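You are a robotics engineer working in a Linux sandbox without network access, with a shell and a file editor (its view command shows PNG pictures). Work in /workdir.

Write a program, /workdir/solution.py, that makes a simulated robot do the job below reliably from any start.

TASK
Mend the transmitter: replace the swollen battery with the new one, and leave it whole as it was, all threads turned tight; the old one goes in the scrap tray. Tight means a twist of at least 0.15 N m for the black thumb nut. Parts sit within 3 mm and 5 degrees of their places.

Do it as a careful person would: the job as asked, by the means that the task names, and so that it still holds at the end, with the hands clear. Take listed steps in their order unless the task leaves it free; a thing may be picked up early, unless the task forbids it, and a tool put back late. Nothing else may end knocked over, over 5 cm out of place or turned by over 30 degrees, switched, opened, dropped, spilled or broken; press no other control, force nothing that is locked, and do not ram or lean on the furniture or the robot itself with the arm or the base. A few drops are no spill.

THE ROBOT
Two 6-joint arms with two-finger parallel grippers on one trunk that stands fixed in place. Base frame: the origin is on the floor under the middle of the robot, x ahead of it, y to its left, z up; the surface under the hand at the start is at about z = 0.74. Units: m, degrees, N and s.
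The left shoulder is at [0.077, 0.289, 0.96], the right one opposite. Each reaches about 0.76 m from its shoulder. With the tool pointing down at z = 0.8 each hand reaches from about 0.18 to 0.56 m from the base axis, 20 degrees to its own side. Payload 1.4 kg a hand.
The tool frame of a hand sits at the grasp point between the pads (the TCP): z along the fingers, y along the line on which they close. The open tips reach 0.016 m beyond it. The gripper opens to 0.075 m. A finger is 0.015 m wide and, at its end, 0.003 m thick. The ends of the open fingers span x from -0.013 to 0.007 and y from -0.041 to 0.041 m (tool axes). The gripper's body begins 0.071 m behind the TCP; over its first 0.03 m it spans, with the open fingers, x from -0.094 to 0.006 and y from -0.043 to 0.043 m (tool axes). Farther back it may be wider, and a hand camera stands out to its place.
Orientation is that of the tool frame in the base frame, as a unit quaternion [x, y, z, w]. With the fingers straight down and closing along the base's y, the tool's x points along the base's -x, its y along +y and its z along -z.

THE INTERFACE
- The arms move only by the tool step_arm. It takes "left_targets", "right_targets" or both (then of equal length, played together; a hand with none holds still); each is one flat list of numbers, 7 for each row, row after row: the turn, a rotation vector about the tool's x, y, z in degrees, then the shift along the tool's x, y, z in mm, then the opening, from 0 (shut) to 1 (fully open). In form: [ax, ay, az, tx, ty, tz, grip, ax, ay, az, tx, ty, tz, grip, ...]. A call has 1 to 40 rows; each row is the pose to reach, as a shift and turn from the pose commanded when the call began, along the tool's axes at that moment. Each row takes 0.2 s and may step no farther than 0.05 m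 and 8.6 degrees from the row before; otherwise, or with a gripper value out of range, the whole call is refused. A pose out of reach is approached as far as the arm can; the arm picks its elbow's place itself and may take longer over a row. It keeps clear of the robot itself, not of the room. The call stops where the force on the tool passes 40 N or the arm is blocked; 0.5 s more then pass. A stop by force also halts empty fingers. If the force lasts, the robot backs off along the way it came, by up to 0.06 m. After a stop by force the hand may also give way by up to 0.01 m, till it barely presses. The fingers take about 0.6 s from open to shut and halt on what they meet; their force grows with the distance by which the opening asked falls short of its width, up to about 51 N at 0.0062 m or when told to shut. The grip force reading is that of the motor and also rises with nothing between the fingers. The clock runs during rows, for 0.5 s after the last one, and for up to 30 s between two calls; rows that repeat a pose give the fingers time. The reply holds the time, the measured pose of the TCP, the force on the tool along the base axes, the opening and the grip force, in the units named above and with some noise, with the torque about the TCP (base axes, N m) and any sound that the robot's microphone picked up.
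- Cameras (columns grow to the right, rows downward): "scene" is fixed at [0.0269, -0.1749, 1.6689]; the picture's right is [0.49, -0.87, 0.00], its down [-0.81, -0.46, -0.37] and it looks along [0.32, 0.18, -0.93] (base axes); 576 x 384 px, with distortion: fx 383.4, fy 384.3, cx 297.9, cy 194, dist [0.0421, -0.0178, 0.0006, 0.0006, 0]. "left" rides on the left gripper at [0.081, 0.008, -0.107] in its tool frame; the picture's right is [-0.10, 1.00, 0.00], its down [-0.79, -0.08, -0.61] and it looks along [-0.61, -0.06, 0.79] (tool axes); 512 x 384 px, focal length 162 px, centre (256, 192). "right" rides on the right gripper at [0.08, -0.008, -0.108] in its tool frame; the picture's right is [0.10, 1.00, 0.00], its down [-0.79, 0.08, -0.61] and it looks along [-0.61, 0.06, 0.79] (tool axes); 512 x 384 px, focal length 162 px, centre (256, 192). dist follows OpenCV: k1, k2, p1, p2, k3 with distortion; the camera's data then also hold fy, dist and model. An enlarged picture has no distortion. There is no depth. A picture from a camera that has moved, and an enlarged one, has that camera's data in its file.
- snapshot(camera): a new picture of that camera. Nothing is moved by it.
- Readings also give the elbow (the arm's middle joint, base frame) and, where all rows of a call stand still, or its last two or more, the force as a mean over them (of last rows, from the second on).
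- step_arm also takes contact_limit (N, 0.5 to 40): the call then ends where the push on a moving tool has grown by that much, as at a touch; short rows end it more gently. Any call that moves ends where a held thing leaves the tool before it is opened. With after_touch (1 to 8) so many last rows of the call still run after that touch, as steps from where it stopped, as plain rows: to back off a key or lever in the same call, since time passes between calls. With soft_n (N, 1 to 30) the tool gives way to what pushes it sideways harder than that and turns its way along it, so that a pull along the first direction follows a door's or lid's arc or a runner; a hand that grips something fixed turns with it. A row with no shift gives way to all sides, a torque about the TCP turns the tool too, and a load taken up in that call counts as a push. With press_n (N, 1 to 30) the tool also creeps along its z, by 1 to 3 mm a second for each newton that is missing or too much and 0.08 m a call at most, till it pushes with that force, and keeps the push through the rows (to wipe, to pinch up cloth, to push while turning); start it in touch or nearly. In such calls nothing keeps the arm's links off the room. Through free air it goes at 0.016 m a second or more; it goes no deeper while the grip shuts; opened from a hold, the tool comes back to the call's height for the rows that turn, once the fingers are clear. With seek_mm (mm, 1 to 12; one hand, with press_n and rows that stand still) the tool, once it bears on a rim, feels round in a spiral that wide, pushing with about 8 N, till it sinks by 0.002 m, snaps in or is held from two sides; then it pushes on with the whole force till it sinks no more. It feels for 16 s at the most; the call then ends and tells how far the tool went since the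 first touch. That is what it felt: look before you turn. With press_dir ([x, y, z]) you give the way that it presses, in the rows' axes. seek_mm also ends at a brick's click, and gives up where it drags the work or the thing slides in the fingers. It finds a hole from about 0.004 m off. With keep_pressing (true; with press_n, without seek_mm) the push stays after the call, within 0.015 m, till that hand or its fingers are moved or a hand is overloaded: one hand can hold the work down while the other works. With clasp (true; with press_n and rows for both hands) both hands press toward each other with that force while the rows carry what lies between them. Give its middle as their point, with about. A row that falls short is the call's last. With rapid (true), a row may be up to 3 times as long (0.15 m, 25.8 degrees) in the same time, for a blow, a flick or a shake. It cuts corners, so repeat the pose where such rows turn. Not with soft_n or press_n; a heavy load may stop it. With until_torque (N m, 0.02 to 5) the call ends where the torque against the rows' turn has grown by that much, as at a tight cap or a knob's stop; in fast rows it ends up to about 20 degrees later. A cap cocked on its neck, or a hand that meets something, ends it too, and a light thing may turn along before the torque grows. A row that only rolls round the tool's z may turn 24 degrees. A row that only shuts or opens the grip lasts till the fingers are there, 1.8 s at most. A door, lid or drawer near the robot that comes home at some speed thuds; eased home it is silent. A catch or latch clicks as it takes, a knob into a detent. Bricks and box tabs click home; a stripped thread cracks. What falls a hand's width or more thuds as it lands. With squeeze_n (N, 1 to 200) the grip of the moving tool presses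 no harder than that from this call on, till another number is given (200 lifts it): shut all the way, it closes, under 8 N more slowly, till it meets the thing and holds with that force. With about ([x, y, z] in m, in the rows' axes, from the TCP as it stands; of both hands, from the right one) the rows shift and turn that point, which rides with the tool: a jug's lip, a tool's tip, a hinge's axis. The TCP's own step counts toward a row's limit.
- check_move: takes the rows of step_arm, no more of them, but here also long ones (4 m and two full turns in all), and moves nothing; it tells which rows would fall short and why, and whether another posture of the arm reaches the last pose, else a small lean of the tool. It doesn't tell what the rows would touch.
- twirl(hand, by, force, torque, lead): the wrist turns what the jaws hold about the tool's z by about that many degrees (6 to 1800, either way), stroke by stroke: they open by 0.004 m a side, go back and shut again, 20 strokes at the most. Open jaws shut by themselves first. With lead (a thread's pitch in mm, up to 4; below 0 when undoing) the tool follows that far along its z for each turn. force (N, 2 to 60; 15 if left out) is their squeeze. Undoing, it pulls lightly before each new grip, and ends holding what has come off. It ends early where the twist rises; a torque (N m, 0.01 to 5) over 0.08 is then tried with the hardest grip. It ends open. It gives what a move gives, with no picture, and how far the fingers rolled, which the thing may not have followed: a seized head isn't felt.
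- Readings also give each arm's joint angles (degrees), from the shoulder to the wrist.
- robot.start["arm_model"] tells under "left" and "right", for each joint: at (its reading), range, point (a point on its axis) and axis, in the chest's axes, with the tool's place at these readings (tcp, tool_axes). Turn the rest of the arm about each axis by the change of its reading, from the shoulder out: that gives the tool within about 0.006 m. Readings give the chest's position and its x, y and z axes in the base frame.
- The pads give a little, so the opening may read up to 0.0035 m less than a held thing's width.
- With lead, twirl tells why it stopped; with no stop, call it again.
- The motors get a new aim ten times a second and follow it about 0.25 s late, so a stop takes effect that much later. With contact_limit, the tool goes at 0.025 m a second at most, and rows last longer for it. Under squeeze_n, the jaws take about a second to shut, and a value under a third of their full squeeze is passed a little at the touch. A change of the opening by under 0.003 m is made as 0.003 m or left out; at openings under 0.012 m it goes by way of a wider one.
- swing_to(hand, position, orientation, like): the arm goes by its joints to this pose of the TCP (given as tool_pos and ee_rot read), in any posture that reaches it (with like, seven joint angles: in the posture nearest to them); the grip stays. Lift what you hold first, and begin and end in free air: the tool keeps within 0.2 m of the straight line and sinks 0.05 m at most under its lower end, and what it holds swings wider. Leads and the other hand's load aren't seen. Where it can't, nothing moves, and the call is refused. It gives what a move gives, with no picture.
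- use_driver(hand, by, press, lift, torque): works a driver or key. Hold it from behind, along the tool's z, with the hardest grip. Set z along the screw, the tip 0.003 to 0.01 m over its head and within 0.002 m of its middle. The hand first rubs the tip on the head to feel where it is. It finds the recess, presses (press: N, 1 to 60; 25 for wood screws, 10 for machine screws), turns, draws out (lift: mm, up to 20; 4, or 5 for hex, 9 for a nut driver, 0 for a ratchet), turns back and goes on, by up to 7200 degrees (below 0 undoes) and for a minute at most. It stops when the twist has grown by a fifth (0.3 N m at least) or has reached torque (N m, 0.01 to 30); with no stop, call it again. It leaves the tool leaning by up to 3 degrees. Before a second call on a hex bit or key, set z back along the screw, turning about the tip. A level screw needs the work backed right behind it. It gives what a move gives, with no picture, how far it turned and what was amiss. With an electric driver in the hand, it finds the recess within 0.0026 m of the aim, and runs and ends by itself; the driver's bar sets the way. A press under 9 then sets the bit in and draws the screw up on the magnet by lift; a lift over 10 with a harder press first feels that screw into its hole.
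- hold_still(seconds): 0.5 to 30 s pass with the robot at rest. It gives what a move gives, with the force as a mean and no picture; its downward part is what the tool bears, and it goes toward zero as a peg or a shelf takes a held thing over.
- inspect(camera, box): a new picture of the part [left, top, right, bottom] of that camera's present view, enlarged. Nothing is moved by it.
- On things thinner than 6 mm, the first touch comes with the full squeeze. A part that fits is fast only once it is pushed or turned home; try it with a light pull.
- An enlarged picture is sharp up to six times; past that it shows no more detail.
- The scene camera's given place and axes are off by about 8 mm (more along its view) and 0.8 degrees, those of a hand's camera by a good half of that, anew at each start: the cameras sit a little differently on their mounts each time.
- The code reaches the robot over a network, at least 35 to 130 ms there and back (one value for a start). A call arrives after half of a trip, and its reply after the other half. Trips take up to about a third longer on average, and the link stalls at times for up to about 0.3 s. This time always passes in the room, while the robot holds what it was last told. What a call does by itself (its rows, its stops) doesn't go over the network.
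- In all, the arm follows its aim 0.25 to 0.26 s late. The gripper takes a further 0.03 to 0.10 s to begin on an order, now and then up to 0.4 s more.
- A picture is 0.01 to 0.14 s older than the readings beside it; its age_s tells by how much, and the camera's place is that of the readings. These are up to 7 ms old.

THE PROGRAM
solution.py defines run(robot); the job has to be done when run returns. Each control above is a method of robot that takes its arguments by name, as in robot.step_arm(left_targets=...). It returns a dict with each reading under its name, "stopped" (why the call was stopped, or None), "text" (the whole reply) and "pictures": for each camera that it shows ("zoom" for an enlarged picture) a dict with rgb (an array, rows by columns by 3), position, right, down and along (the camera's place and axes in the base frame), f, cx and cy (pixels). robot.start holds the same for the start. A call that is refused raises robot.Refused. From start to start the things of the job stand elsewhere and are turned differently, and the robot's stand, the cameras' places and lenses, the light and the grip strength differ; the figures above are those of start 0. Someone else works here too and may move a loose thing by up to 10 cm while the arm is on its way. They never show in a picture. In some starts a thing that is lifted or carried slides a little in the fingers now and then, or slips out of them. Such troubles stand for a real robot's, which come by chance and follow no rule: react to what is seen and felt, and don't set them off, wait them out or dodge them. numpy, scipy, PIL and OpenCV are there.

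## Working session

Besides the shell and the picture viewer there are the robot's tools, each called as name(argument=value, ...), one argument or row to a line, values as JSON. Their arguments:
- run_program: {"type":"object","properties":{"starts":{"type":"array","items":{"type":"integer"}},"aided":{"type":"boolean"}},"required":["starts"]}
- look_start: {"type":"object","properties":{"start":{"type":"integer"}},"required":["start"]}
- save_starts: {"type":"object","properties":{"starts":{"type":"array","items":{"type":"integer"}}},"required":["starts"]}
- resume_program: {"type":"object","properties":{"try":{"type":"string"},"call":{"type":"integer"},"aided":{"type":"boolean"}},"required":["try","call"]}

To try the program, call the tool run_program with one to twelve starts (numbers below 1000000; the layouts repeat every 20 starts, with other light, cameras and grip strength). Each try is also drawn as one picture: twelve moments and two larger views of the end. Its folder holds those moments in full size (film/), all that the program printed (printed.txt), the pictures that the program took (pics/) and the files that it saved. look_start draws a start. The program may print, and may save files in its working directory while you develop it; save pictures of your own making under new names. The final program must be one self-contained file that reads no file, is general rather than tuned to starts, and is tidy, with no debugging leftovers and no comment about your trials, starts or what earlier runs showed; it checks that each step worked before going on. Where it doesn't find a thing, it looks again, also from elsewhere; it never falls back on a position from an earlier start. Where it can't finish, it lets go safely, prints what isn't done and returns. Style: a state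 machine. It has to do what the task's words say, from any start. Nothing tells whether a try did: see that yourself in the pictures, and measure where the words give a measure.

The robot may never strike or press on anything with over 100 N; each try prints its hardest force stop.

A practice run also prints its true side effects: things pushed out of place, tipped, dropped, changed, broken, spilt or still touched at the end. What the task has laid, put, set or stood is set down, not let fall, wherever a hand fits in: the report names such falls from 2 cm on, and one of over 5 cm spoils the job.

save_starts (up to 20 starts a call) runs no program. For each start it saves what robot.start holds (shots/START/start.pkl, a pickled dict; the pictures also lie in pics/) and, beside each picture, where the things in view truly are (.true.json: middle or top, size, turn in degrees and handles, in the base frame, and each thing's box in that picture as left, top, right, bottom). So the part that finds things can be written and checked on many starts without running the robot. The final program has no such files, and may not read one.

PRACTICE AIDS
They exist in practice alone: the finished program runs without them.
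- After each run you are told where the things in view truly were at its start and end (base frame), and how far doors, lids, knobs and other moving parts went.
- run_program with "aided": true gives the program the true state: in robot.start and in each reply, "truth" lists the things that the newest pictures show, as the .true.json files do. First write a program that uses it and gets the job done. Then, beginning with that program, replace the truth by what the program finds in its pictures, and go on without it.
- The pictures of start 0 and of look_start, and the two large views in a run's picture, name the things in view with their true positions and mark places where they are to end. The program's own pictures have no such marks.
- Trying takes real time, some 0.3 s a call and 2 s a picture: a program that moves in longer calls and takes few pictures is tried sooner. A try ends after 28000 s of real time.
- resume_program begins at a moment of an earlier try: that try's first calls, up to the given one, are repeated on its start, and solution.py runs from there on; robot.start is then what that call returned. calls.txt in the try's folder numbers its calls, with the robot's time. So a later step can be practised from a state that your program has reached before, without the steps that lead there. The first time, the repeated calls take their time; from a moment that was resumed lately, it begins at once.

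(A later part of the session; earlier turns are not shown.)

```bash
cd /workdir && sed -n 1,620p solution.py
```

```text
"""Swap the battery of the transmitter.

Lengths are in mm, angles in degrees, poses are 4x4 matrices in the base frame. The frame of a
thing has its origin in the middle of its underside; on the transmitter, y points to the antennas.
The hand cameras measure every thing by fitting its edges. The job is the state machine in Job.
"""
import contextlib
import itertools

import cv2
import numpy as np
from scipy.spatial import ConvexHull
from scipy.spatial.transform import Rotation

TABLE = 740.0


class Trouble(Exception):
    """A step did not work."""


# ---------------------------------------------------------------- geometry

def pose(R=None, p=(0, 0, 0)):
    T = np.eye(4)
    if R is not None:
        T[:3, :3] = R
    T[:3, 3] = p
    return T


def inv(T):
    return pose(T[:3, :3].T, -T[:3, :3].T @ T[:3, 3])


def turn(vector):
    return cv2.Rodrigues(np.radians(np.asarray(vector, float)))[0]


def turn_of(T):
    return Rotation.from_matrix(T[:3, :3]).as_rotvec(degrees=True)


def flat(x, y, z, yaw=0.0):
    """A level pose, or a stack of them where the arguments are arrays."""
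    x, y, z, yaw = np.broadcast_arrays(x, y, z, np.radians(yaw))
    T = np.zeros(x.shape + (4, 4)) + np.eye(4)
    T[..., 0, 0] = T[..., 1, 1] = np.cos(yaw)
    T[..., 1, 0], T[..., 0, 1] = np.sin(yaw), -np.sin(yaw)
    T[..., :3, 3] = np.stack([x, y, z], -1)
    return T


def raised(T, height):
    return flat(0, 0, height) @ T


def yaw_of(T):
    return np.degrees(np.arctan2(T[1, 0], T[0, 0]))


def tilt_of(T):
    return np.degrees(np.arccos(np.clip(T[2, 2], -1, 1)))


def gap(A, B):
    """The distance of two poses along the table."""
    return np.linalg.norm(A[..., :2, 3] - B[..., :2, 3], axis=-1)


def apply(T, points):
    return np.asarray(points, float) @ np.swapaxes(T[..., :3, :3], -1, -2) + (T[:3, 3] if T.ndim == 2 else T[..., None, :3, 3])


def line(start, goal, step):
    """Poses from start to goal, at most step apart."""
    v, d = turn_of(goal @ inv(start)), goal[:3, 3] - start[:3, 3]
    n = int(np.ceil(max(1, np.linalg.norm(v) / 6.5, np.linalg.norm(d) / step)))
    return np.array([pose(turn(v * k) @ start[:3, :3], start[:3, 3] + d * k) for k in np.arange(1, n + 1) / n])


def box(x, y, w, h, r=0.0, n=3):
    """The outline of a rectangle whose corners are rounded with radius r."""
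    corners = []
    for k, (sx, sy) in enumerate([(1, 1), (-1, 1), (-1, -1), (1, -1)]):
        a = np.radians(90 * k + np.linspace(0, 90, n + 1 if r else 1))
        corners += list(np.c_[x + sx * (w / 2 - r) + r * np.cos(a), y + sy * (h / 2 - r) + r * np.sin(a)])
    return np.array(corners)


def disc(x, y, r, n=24):
    a = np.arange(n) * 2 * np.pi / n
    return np.c_[x + r * np.cos(a), y + r * np.sin(a)]


def at_height(outline, *heights):
    return np.vstack([np.c_[outline, np.full(len(outline), z)] for z in heights])


def solid(points):
    """The bounding planes of a convex body."""
    return np.unique(ConvexHull(points).equations.round(4), axis=0)


def hidden(planes, eye, points):
    """Whether the solid lies between the eye and each point."""
    start, slope = points @ planes[:, :3].T + planes[:, 3] + 0.15, (eye - points) @ planes[:, :3].T
    t = -start / np.where(slope == 0, 1e-9, slope)
    return np.where(slope < 0, t, 0.0).max(1).clip(0) < np.where(slope >= 0, t, 1.0).min(1).clip(None, 1)


DOWN = pose(turn([0, 180, 0]))


# ---------------------------------------------------------------- seeing

# Weights of red, green and blue under which the inside of an edge is brighter than its outside.
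LIGHT = np.array([1, 1, 1]) / 3
WHITE = np.array([0.7, 0.3, 0.0])
BLUE = np.array([0.0, -1.0, 0.72])
ORANGE = np.array([1.0, 0.0, -1.0])
GREEN = np.array([-0.5, 1.0, -0.5])
LEAF = np.array([-0.6, 0.9, -0.6])
RED = np.array([1.0, -1.0, 0.0])
BEIGE = np.array([0.0, 1.0, -0.75])


class View:
    """A picture of a hand camera."""

    def __init__(self, picture):
        self.rgb, self.f = picture['rgb'], picture['f']
        self.centre = np.array([picture['cx'], picture['cy']]) - 0.5
        axes = np.array([picture['right'], picture['down'], picture['along']]).T
        self.told = pose(Rotation.from_matrix(axes).as_matrix(), 1000 * np.array(picture['position']))
        self.size = np.array(self.rgb.shape[1::-1])
        self.blurs = {}

    def smooth(self, sigma):
        if sigma not in self.blurs:
            self.blurs[sigma] = cv2.GaussianBlur(self.rgb.astype(np.float32), (0, 0), sigma)
        return self.blurs[sigma]

    def project(self, points):
        return points[..., :2] / np.maximum(points[..., 2:], 1.0) * self.f + self.centre

    def shows(self, points, covers=()):
        """Which points lie in the picture and behind none of the covers: pairs of solids and their pose."""
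        uv = self.project(points)
        ok = (points[:, 2] > 20) & (uv > 3).all(1) & (uv < self.size - 4).all(1)
        for solids, T in covers:
            back = inv(T)
            for planes in solids:
                ok[ok] = ~hidden(planes, back[:3, 3], apply(back, points[ok]))
        return ok

    def mask(self, colour):
        """The pixels of a named colour, told by the logarithms of their ratios."""
        r, g, b = np.log(self.smooth(0.6) + 4).transpose(2, 0, 1)
        warm, cold, bright = r - g, b - g, np.maximum(r, np.maximum(g, b))
        top = (warm < -0.13) & (cold > 0.08) & (cold < 0.42)
        bright -= np.median(bright[top]) if top.mean() > 0.05 else 5.1
        return {'table': top & (bright > -1.1),
                'white': (np.abs(warm) < 0.12) & (np.abs(cold) < 0.12) & (bright > -0.35),
                'orange': (warm > 0.3) & (warm < 0.95) & (cold < -0.45),
                'green': (warm < -0.15) & (cold < -0.1),
                'red': (warm > 0.6) & (cold > -0.35),
                'blue': (cold > 0.52) & (cold + warm > 0.1),
                'black': (bright < -1.15) | ((np.abs(warm) < 0.13) & (np.abs(cold) < 0.25) & (bright < -0.4))}[colour]

    def blobs(self, colour):
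        """The ray to each patch of a colour, and its area at unit distance."""
        _, _, stats, middles = cv2.connectedComponentsWithStats(self.mask(colour).astype(np.uint8))
        return [(np.append((uv - self.centre) / self.f, 1), area / self.f ** 2)
                for uv, area in zip(middles[1:], stats[1:, 4]) if area >= 6]


def sample(image, uv):
    uv = uv.astype(np.float32)
    return cv2.remap(image, uv[..., 0], uv[..., 1], cv2.INTER_LINEAR, borderMode=cv2.BORDER_REPLICATE)


class Shape:
    """What a thing looks like: edge points, bodies that show a silhouette, and solids that hide."""

    def __init__(self):
        self.points, self.tangents, self.contrasts = np.zeros((3, 0, 3))
        self.bodies, self.solids = [], []

    def edge(self, corners, contrast, step=3.0, closed=True):
        for a, b in zip(corners, np.roll(corners, -1, 0) if closed else corners[1:]):
            length = np.linalg.norm(b - a)
            n = max(1, round(length / step))
            self.points = np.vstack([self.points, a + (b - a) * (np.arange(n)[:, None] + 0.5) / n])
            self.tangents = np.vstack([self.tangents, np.tile((b - a) / length, (n, 1))])
            self.contrasts = np.vstack([self.contrasts, np.tile(contrast, (n, 1))])
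        return self

    def loop(self, outline, z, contrast, step=3.0):
        return self.edge(at_height(outline, z), contrast, step)

    def body(self, contrast, step, *pieces):
        """Add a body, given by the corners of its convex pieces."""
        self.bodies.append((contrast, step, pieces))
        return self

    def block(self, outline, bottom, top):
        self.solids.append(solid(at_height(outline, bottom, top)))
        return self

    def add(self, other, T):
        self.points = np.vstack([self.points, apply(T, other.points)])
        self.tangents = np.vstack([self.tangents, other.tangents @ T[:3, :3].T])
        self.contrasts = np.vstack([self.contrasts, other.contrasts])
        self.bodies += [(contrast, step, [apply(T, piece) for piece in pieces]) for contrast, step, pieces in other.bodies]
        self.solids += [planes @ inv(T) for planes in other.solids]
        return self

    def seen_from(self, eye):
        """The shape with the silhouettes of its bodies turned into edges."""
        seen = Shape().add(self, np.eye(4))
        for contrast, step, pieces in self.bodies:
            ahead = pieces[0].mean(0) - eye
            right = np.cross(ahead, [0.01, 0.02, 1.0])

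            def image(points):
                rays = (points - eye) @ np.array([right, np.cross(right, ahead), ahead]).T
                return rays / rays[:, 2:]

            hulls = [ConvexHull(image(piece)[:, :2]) for piece in pieces]
            for piece, hull in zip(pieces, hulls):
                rim = Shape().edge(piece[hull.vertices], contrast, step)
                outer = np.all([(image(rim.points) @ other.equations.T).max(1) > -1e-6 for other in hulls], 0)
                rim.points, rim.tangents, rim.contrasts = rim.points[outer], rim.tangents[outer], rim.contrasts[outer]
                seen.add(rim, np.eye(4))
        return seen


def edges_in(view, shape, T, covers=()):
    """The visible edge points of a shape at T: their indices, pixels and inward normals."""
    points = apply(T, shape.points)
    i = np.flatnonzero(view.shows(points, [(shape.solids, T), *covers]))
    uv = view.project(points[i])
    along = view.project(points[i] + 0.1 * shape.tangents[i] @ T[:3, :3].T) - uv
    return i, uv, np.c_[along[:, 1], -along[:, 0]] / (np.linalg.norm(along, axis=1)[:, None] + 1e-9)


def match(view, uv, normals, contrasts, reach):
    """The offset along each normal to the nearest good edge, and its strength."""
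    step = 0.5 if reach <= 8 else 1.0
    s = np.arange(-reach - 2 * step, reach + 2.01 * step, step)
    colours = sample(view.smooth(0.7 if reach <= 8 else 1.2), uv[:, None] + s[None, :, None] * normals[:, None])
    level = np.einsum('nsc,nc->ns', colours, contrasts)
    rise = (level[:, 2:] - level[:, :-2]) / (2 * step)
    a, b, c, s = rise[:, :-2], rise[:, 1:-1], rise[:, 2:], s[2:-2]
    merit = np.where((b >= a) & (b > c), np.sqrt(b.clip(0)) * np.exp(-0.5 * (s / (0.7 * reach)) ** 2), 0)
    n, k = np.arange(len(uv)), merit.argmax(1)
    a, b, c = a[n, k], b[n, k], c[n, k]
    offset = s[k] + step * 0.5 * (a - c) / np.minimum(a - 2 * b + c, -1e-6)
    return offset.clip(-reach, reach), np.where(merit[n, k] > 0, b, 0)


def fit(view, shape, start, covers, doubt, reaches):
    """The pose, in the camera's frame, that lays the shape on the picture's edges, and the share that fits.

    doubt tells how far the start may be off in each shift and turn, along the shape's axes."""
    T, firm = start, 1 / np.square(doubt)
    for reach in reaches:
        i, uv, normals = edges_in(view, shape, T, covers)
        if len(i) < 8:
            return T, 0.0
        offset, strength = match(view, uv, normals, shape.contrasts[i], reach)
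        found, trust = uv + offset[:, None] * normals, (strength / 4).clip(0, 1) ** 2
        for _ in range(5):
            P = apply(T, shape.points[i])
            error = ((found - view.project(P)) * normals).sum(1)
            slope = np.c_[normals, -(normals * P[:, :2]).sum(1) / P[:, 2]] * view.f / P[:, 2:] @ T[:3, :3]
            J = np.c_[slope, np.radians(np.cross(shape.points[i], slope))]
            weight = trust * (P[:, 2] / view.f / (1 + (error / (0.25 * reach)) ** 2) / 0.6) ** 2
            back = inv(T) @ start
            d = np.linalg.solve(J.T @ (J * weight[:, None]) + np.diag(firm),
                                J.T @ (weight * error) + firm * np.r_[back[:3, 3], turn_of(back)])
            T = T @ pose(turn(d[3:]), d[:3])
    return T, float(np.mean(trust * (np.abs(error) < np.maximum(1.3, 0.5 * view.f / P[:, 2]))))


def scan(view, shape, T, covers, span, yaws):
    """The likeliest poses of the shape within span of T in its own plane, turned by any of the yaws."""
    middle = shape.seen_from(inv(T)[:3, 3]).points
    scale = view.f / max(apply(T, middle.mean(0))[2], 20)
    step = max(1.0, min(3.0, np.linalg.norm(middle.std(0)) / 8), 1.5 / scale, span / 40)
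    sigma = round(max(1.0, 0.6 * step * scale), 1)
    gx, gy = (cv2.Sobel(view.smooth(sigma), -1, *d) * sigma / 8 for d in ((1, 0), (0, 1)))
    s = np.arange(-np.ceil(span / step), np.ceil(span / step) + 1) * step
    shifts = np.array([(x, y, 0) for x in s for y in s if np.hypot(x, y) <= span + step])
    found = []
    for yaw in yaws:
        S = T @ flat(0, 0, 0, yaw)
        seen = shape.seen_from(inv(S)[:3, 3])
        i, _, normals = edges_in(view, seen, S, covers)
        if len(i) < 8:
            continue
        some = np.linspace(0, len(i) - 1, min(len(i), 160)).astype(int)
        i, normals = i[some], normals[some]
        uv = view.project(apply(S, seen.points[i]) + (shifts @ S[:3, :3].T)[:, None])
        rise = np.einsum('snc,nc->sn', sample(gx, uv) * normals[:, :1] + sample(gy, uv) * normals[:, 1:], seen.contrasts[i])
        rise[((uv < 0) | (uv > view.size)).any(2)] = 0
        score = np.tanh(rise / 12).mean(1)
        found.append((score.max(), S @ pose(None, shifts[score.argmax()])))
    return [S for _, S in sorted(found, key=lambda f: -f[0])[:3]]


def locate(view, shape, guess, covers, doubt, span=0, yaws=(0,)):
    """The best fit of the shape near a guess, and its quality."""
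    best = guess, 0.0

    def starts():
        yield from scan(view, shape, guess, covers, span, yaws) if span else [guess]
        yield from scan(view, shape, best[0], covers, 8, (-3, 0, 3))
        for rise in (1.2, -1.2) if span else ():
            farther = 1 + rise * doubt[2] / min(guess[:3, 2] @ guess[:3, 3], -50)
            yield from scan(view, shape, pose(guess[:3, :3], farther * guess[:3, 3]), covers, span, yaws)[:2]

    for start in starts():
        for reaches in ((14, 10, 7, 5, 3, 3), (7, 5, 3, 3)):
            found = fit(view, shape.seen_from(inv(start)[:3, 3]), start, covers, doubt, reaches)
            if found[1] > 1.05 * best[1]:
                best = found
            if best[1] > 0.8:
                return best
    return best


# ---------------------------------------------------------------- an arm

OPEN, TIPS = 75.0, 16.0
HAND = np.array([44.0, 0.0, 166.3])    # from the wrist's centre to the TCP, in the tool's axes
MOUNT = (160, 865)                     # the front and the top of the plate that carries the arms
WRIST, UPPER_ARM, FOREARM, SHOULDER = 74.0, 264.0, 252.24, 20.0
LOWEST = np.array([-140, -88, 0, -88, -88, -118])
HIGHEST = np.array([140, 118, 161, 88, 88, 118])
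STIFFNESS = np.array([80, 80, 80, 10, 10, 10])    # N m per radian
FRICTION = np.array([0.22, 0.65, 0.48, 0.36, 0.3, 0.38])    # how far an aim must lead a joint to move it
SUBSETS = np.array(list(itertools.product((False, True), repeat=6)))


def finger_shape(width):
    shape = Shape()
    for side in (-1, 1):
        corners = np.array([[-26.4, 0.2, -12], [-6.7, 0.2, 16], [6.5, 0.2, 16], [6.5, 2.75, 16], [6.5, 7.65, -11.5], [6.5, 17.4, -35]])
        corners[:, 1] = side * (width / 2 + corners[:, 1])
        shape.edge(corners[::-side], -LIGHT, 1.5, closed=False)
    return shape


def hand_solids(width):
    solids = [solid(at_height(box(-44, 0, 104, 130), -200, -66))]
    for side in (-1, 1):
        for levels in (((17, -7.5, 3.6), (-11.5, -28, 8.5)), ((-11.5, -28, 8.5), (-70, -85, 34))):
            solids.append(solid([(x, side * (width / 2 + y), z) for z, back, thick in levels for x in (back, 7.3) for y in (-0.6, thick)]))
    return solids


def hand_points(width):
    """The points of fingers, body and camera that would touch something first."""
    half = [(0, width / 2 + 3, 16), (6.5, width / 2 + 8, -12), (-27, width / 2 + 8, -12), (-55, width / 2 + 15, -42),
            (6.5, width / 2 + 18, -38), (6, 45, -68), (-94, 45, -71), (-100, 45, -150), (50, 15, -115), (80, 22, -90), (108, 22, -110)]
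    return np.array([(x, side * y, z) for x, y, z in half for side in (-1, 1)])


class Arm:
    """One arm with its camera.

    Its joints are the base's turn, shoulder, elbow, and the wrist's pitch, swing and roll. `read` is
    the tool's pose by the motors, `tool` the same corrected by what the camera saw. The aims sent to
    the motors lead each joint by its friction, which is learnt on the way."""

    def __init__(self, robot, side, top):
        self.robot, self.side, self.top = robot, side, top
        points = np.array(robot.start['arm_model'][side]['point']) + robot.start['chest position']
        self.base = 1000 * np.append(points[0, :2], points[1, 2])
        self.lean, self.lift = np.eye(3), 0.0
        self.band = np.array([-FRICTION, FRICTION])
        self.grip, self.load, self.held, self.heard, self.halt = OPEN, None, None, '', ''
        self.note(robot.start)
        self.aim = self.q
        self.mount, self.mount_quality = inv(self.read) @ View(robot.start['pictures'][side]).told, 0.5

    def note(self, reply):
        self.reply = reply
        self.heard += ''.join(line for line in reply['text'].splitlines() if line.startswith('heard'))
        self.width = 1000 * reply[self.side + '_grip_width']
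        read = pose(Rotation.from_quat(reply[self.side + '_ee_rot']).as_matrix(), 1000 * np.array(reply[self.side + '_tool_pos']))
        way = np.sign(self.base[1])
        q = np.delete(reply[self.side + '_joint angles'], 2) * (-way, 1, 1, 1, way, way) - (0, 0, 13.76, 0, 90 * way, 0)
        T, J = self.forward(q), self.jacobian(q)    # joints and pose are both rounded: blend them
        self.q = q + np.linalg.solve(J.T @ J + np.eye(6), J.T @ np.r_[read[:3, 3] - T[:3, 3], turn_of(read @ inv(T))])
        self.read = self.forward(self.q)

    # Kinematics.

    def forward(self, q):
        base, shoulder, elbow, pitch, swing, roll = q
        angles = np.array([shoulder, shoulder + elbow, shoulder + elbow + pitch - 166.24])
        lengths, a = np.array([UPPER_ARM, FOREARM, -WRIST]), np.radians(angles)
        wrist = pose(turn([0, angles[2], 0]) @ turn([swing, 0, 0]) @ turn([0, 0, roll]), (SHOULDER + lengths @ np.sin(a), 0, lengths @ np.cos(a)))
        return flat(*self.base, base) @ wrist @ DOWN @ pose(None, HAND)

    def inverse(self, T):
        """The joints for a pose or a stack of poses; the elbow is negative where it is out of reach."""
        w = T[..., :3, 3] - T[..., :3, :3] @ HAND - self.base
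        base = np.arctan2(w[..., 1], w[..., 0])
        R = (flat(0, 0, 0, -np.degrees(base)) @ T @ DOWN)[..., :3, :3]
        pitch = np.arctan2(R[..., 0, 2], R[..., 2, 2])
        x, z = np.hypot(w[..., 0], w[..., 1]) - SHOULDER + WRIST * np.sin(pitch), w[..., 2] + WRIST * np.cos(pitch)
        cosine = (x ** 2 + z ** 2 - UPPER_ARM ** 2 - FOREARM ** 2) / (2 * UPPER_ARM * FOREARM)
        elbow = np.arccos(cosine.clip(-1, 1)) - (cosine - 1).clip(0)
        shoulder = np.arctan2(x, z) - np.arctan2(FOREARM * np.sin(elbow), UPPER_ARM + FOREARM * np.cos(elbow))
        return np.degrees(np.stack([base, shoulder, elbow, pitch - shoulder - elbow + np.radians(166.24),
                                    -np.arcsin(R[..., 1, 2].clip(-1, 1)), np.arctan2(R[..., 1, 0], R[..., 1, 1])], -1))

    def jacobian(self, q):
        T = self.forward(q)
        moved = [self.forward(q + 0.01 * d) for d in np.eye(6)]
        return 100 * np.array([np.r_[M[:3, 3] - T[:3, 3], turn_of(M @ inv(T))] for M in moved]).T

    def bearing(self, T):
        return np.degrees(np.arctan2(T[..., 1, 3] - self.base[1], T[..., 0, 3] - self.base[0]))

    def leaning(self, T):
        """The turn by which the tool truly differs from its reading at T."""
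        R = flat(0, 0, 0, self.bearing(T))[..., :3, :3]
        return R @ self.lean @ np.swapaxes(R, -1, -2)

    def true(self, read):
        return pose(self.leaning(read) @ read[:3, :3], read[:3, 3] + (0, 0, self.lift))

    @property
    def tool(self):
        return self.true(self.read)

    @property
    def eye(self):
        return self.tool @ self.mount

    def joints_for(self, T):
        read = raised(T, -self.lift)
        read[..., :3, :3] = np.swapaxes(self.leaning(T), -1, -2) @ T[..., :3, :3]
        return self.inverse(read)

    def spare(self, T, joints=slice(6)):
        """How far the joints are from their ends at T; a stretched elbow counts as one."""
        q = self.joints_for(T)
        return np.minimum((q - LOWEST) * (1, 1, 0.3, 1, 1, 1), HIGHEST - q)[..., joints].min(-1)

    def level(self, seen, height):
        """Correct lean and lift from a level thing at that height, seen at this pose by the camera."""
        R = turn([0, 0, self.bearing(self.read)])
        self.lean = R.T @ turn(np.degrees(np.cross((self.eye @ seen)[:3, 2], [0, 0, 1]))) @ R @ self.lean
        self.lift += height - (self.eye @ seen)[2, 3]

    # Motion.

    def send(self, aims, grips=None, **options):
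        """Play joint aims, a row for each or more where they lie far apart. False if it was stopped."""
        rows, last, pace = [], self.aim, 3 if options.get('rapid') else 1
        for q, grip in zip(aims, grips or [self.grip] * len(aims)):
            q = q.clip(LOWEST + (1, 1, 3, 1, 1, 1), HIGHEST - 1)
            D = inv(self.forward(last)) @ self.forward(q)
            n = int(max(np.linalg.norm(turn_of(D)) / 8.2, np.linalg.norm(D[:3, 3]) / 46) / pace) + 1
            rows += [(last + (q - last) * k / n, grip) for k in range(1, n + 1)]
            last = q
        for k in range(0, len(rows), 40):
            origin, numbers, before = inv(self.forward(self.aim)), [], (self.aim, self.grip)
            for self.aim, self.grip in rows[k:k + 40]:
                D = origin @ self.forward(self.aim)
                numbers += [float(x) for x in (*turn_of(D), *D[:3, 3], self.grip / OPEN)]
            try:
                self.note(self.robot.step_arm(**{self.side + '_targets': numbers}, **options))
            except self.robot.Refused as refusal:
                self.aim, self.grip = before
                raise Trouble(f'a move was refused: {refusal}')
            if self.reply['stopped'] or 'out of reach' in self.reply['text']:
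                self.halt = self.reply['stopped'] or 'out of reach'
                self.rest()
                return False
        return True

    def rest(self):
        """Set the motors' aim to the present pose. After a stop it is not known, and rows count from it."""
        self.aim = self.q
        with contextlib.suppress(self.robot.Refused):
            self.note(self.robot.swing_to(hand=self.side, position=(self.read[:3, 3] / 1000).tolist(),
                                          orientation=Rotation.from_matrix(self.read[:3, :3]).as_quat().tolist(),
                                          like=self.reply[self.side + '_joint angles']))

    def give(self, q, push):
        """How far the aims must lead the joints for the tool to push with that force and torque."""
        return np.degrees(self.jacobian(q).T @ (np.array(push) * ([0.18 / np.pi] * 3 + [1] * 3)) / STIFFNESS)

    def aims_for(self, route, push=None):
        """Aims that take the joints along the route while the tool pushes with that force and torque."""
        q, lead, aims = self.q, (self.aim - self.q).clip(*self.band), []
        for goal in route:
            lead = np.where(goal - q > 0.015, self.band[1], np.where(goal - q < -0.015, self.band[0], lead))
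            q = goal
            aims.append(q + lead + (0 if push is None else self.give(q, push)))
        return aims

    def route(self, poses):
        if self.spare(poses).min() < 0.5:
            raise Trouble(f'the {self.side} arm cannot reach {poses[-1][:3, 3].round()}')
        return list(self.joints_for(poses))

    def play(self, aims, **options):
        whole = self.send(aims, **options)
        if self.has_lost_load():
            raise Trouble(f'the {self.load.name} has left the fingers')
        if not whole:
            raise Trouble(f'the {self.side} arm was stopped: {self.halt}')

    def go(self, route, learn=0.0, push=None, **options):
        start, aims = self.q, self.aims_for(route, push)
        self.play(aims + aims[-1:] * (learn > 0), **options)
        last = route[-1] - ([start] + route)[-2]
        way, middle, half = np.sign(last) * (np.abs(last) > 0.015), self.band.mean(0), (self.band[1] - self.band[0]) / 2
        surprise = learn * np.abs(way) * (self.aim - self.q - middle - way * half).clip(-3 * FRICTION, 3 * FRICTION)
        wider = (half + way * surprise / 2).clip(0.5 * FRICTION, 2 * FRICTION)
        self.band = middle + surprise + way * (half - wider) + [-wider, wider]

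    def move(self, goal, step=20.0, **options):
        self.go(self.route(line(self.tool, goal, step)), **options)

    def nudge(self, goal, learn=0.55):
        """A fine move. Each joint that moves adds an error, more so when it turns back: use the best few."""
        weights = np.array([1, 1, 0.6, 0.7, 0.7, 1.1])
        J = self.jacobian(self.q) * weights[:, None]
        wanted = J @ (self.route(goal[None])[0] - self.q)
        lead, options = self.aim - self.q - self.band.mean(0), []
        for subset in SUBSETS:
            d = np.linalg.lstsq(J * subset + 0.0, wanted, rcond=1e-4)[0] * subset
            scatter = np.linalg.norm(J, axis=0) * FRICTION * np.where(d * lead > 0, 0.06, 0.2) * subset
            options.append((np.sum((J @ d - wanted) ** 2) + np.sum(scatter ** 2) + 0.3 * np.sum(d.clip(-1, 1) ** 2), d))
        d = min(options, key=lambda option: option[0])[1]
        if d.any():
            self.go([self.q + d / 2, self.q + d], learn)
        return d.any()

    def creep(self, change, ease=True):
        """Take up the slack of the joints that are to change, and move their aims on. The others hold best when eased."""
        way = np.sign(change)
        lead = np.maximum(way * (self.aim - self.q), way * self.band.mean(0) + 0.3 * (self.band[1] - self.band[0]))
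        self.play([np.where(way == 0, self.q + self.band.mean(0) if ease else self.aim, self.q + way * lead + change)])

    def dip(self, depth):
        """Go down by the shoulder alone, which cannot stray from its arc, till the tool is that deep or is borne."""
        goal, step = self.read[2, 3] - depth, -1.8 / self.jacobian(self.q)[2, 1]
        for k in range(int(depth) + 5):
            if self.read[2, 3] > goal and (self.aim - self.q)[1] < self.band[1, 1] + 0.8:
                self.creep(np.array([0, step, 0, 0, 0, 0]), ease=k == 0)

    def settle(self, goal, within=0.8):
        for _ in range(4):
            if np.linalg.norm((goal[:3, 3] - self.tool[:3, 3]) * (1, 1, 0.7)) < within and np.linalg.norm(turn_of(goal @ inv(self.tool))) < 1.2 * within:
                return
            if not self.nudge(goal):
                return

    def post(self, bearing, radius=300, height=280):
        """A pose high above the table; the bearing counts away from the other arm."""
        return flat(*self.base[:2], TABLE, bearing * np.sign(self.base[1])) @ flat(radius, 0, height) @ pose(turn([0, -10, 0])) @ DOWN

    def travel(self, goal, height):
        """Go to the goal by way of that height, in an arc round the arm's base that keeps a load level."""
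        step, ends = 28 if self.load else 42, (self.tool, goal)
        a, b = (np.array([np.linalg.norm(T[:2, 3] - self.base[:2]), self.bearing(T), T[2, 3], self.joints_for(T)[[0, 5]].sum()]) for T in ends)
        slants = [flat(0, 0, 0, -yaw) @ pose(T[:3, :3]) for T, yaw in zip(ends, (a[3], b[3]))]
        change = turn_of(slants[1] @ inv(slants[0]))
        n = int(max(np.linalg.norm((goal - self.tool)[:3, 3]) / step, np.hypot(b[3] - a[3], np.linalg.norm(change)) / 7)) + 2
        arc = []
        for k in np.linspace(0, 1, n + 1):
            k -= np.sin(2 * np.pi * k) / 12
            radius, bearing, z, yaw = a + (b - a) * k
            arc.append(flat(*self.base[:2], max(z, height), bearing) @ flat(radius, 0, 0, yaw - bearing) @ pose(turn(k * change)) @ slants[0])
        arc = self.drawn_in(np.array(arc))
        self.go(self.route(np.concatenate([line(self.tool, arc[0], step), arc[1:], line(arc[-1], goal, step / 2)])), learn=0.3)

    def drawn_in(self, path):
        """The path, drawn in towards the arm's base where it is out of reach or meets something tall."""
        points = np.vstack([hand_points(self.grip)] + ([apply(self.held, self.load.corners())] if self.load else []))
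        depths = np.arange(0, 250, 3.0)

        def drawn(depth):
            moved = path + 0 * depth[..., None, None]
            moved[..., :3, 3] -= flat(0, 0, 0, self.bearing(path))[:, :3, 0] * depth[..., None]
            return moved

        choices = drawn(depths[:, None] + np.zeros(len(path)))
        needed = depths[((self.spare(choices, slice(1, 4)) > 3) & self.top.clear(apply(choices, points))).argmax(0)]
        steps = np.arange(len(path))
        return drawn((needed - 30 * (np.abs(steps - steps[:, None]) - 1).clip(0)).max(1))

    def touch_down(self, most):
        """Sink in small steps till the tool is borne. False if it meets nothing within that depth."""
        heights = [np.inf, self.read[2, 3]]
        for _ in range(int(most / 3) + 2):
            aim, step = self.aim, self.inverse(raised(self.read, -3)) - self.q
            lead = np.where(step > 0.015, np.maximum(aim - self.q, self.band[1]), np.where(step < -0.015, np.minimum(aim - self.q, self.band[0]), aim - self.q))
            self.play([self.q + lead + step])
            heights.append(self.read[2, 3])
            if heights[-3] - heights[-1] < 1.6:
                return True
        return False

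    def press(self, force):
        """Push straight down from where the tool is, and ease off again."""
        self.send(self.aims_for([self.q], (0, 0, -force, 0, 0, 0)) * 2)
        self.send(self.aims_for([self.q]))

    def twist(self):
```

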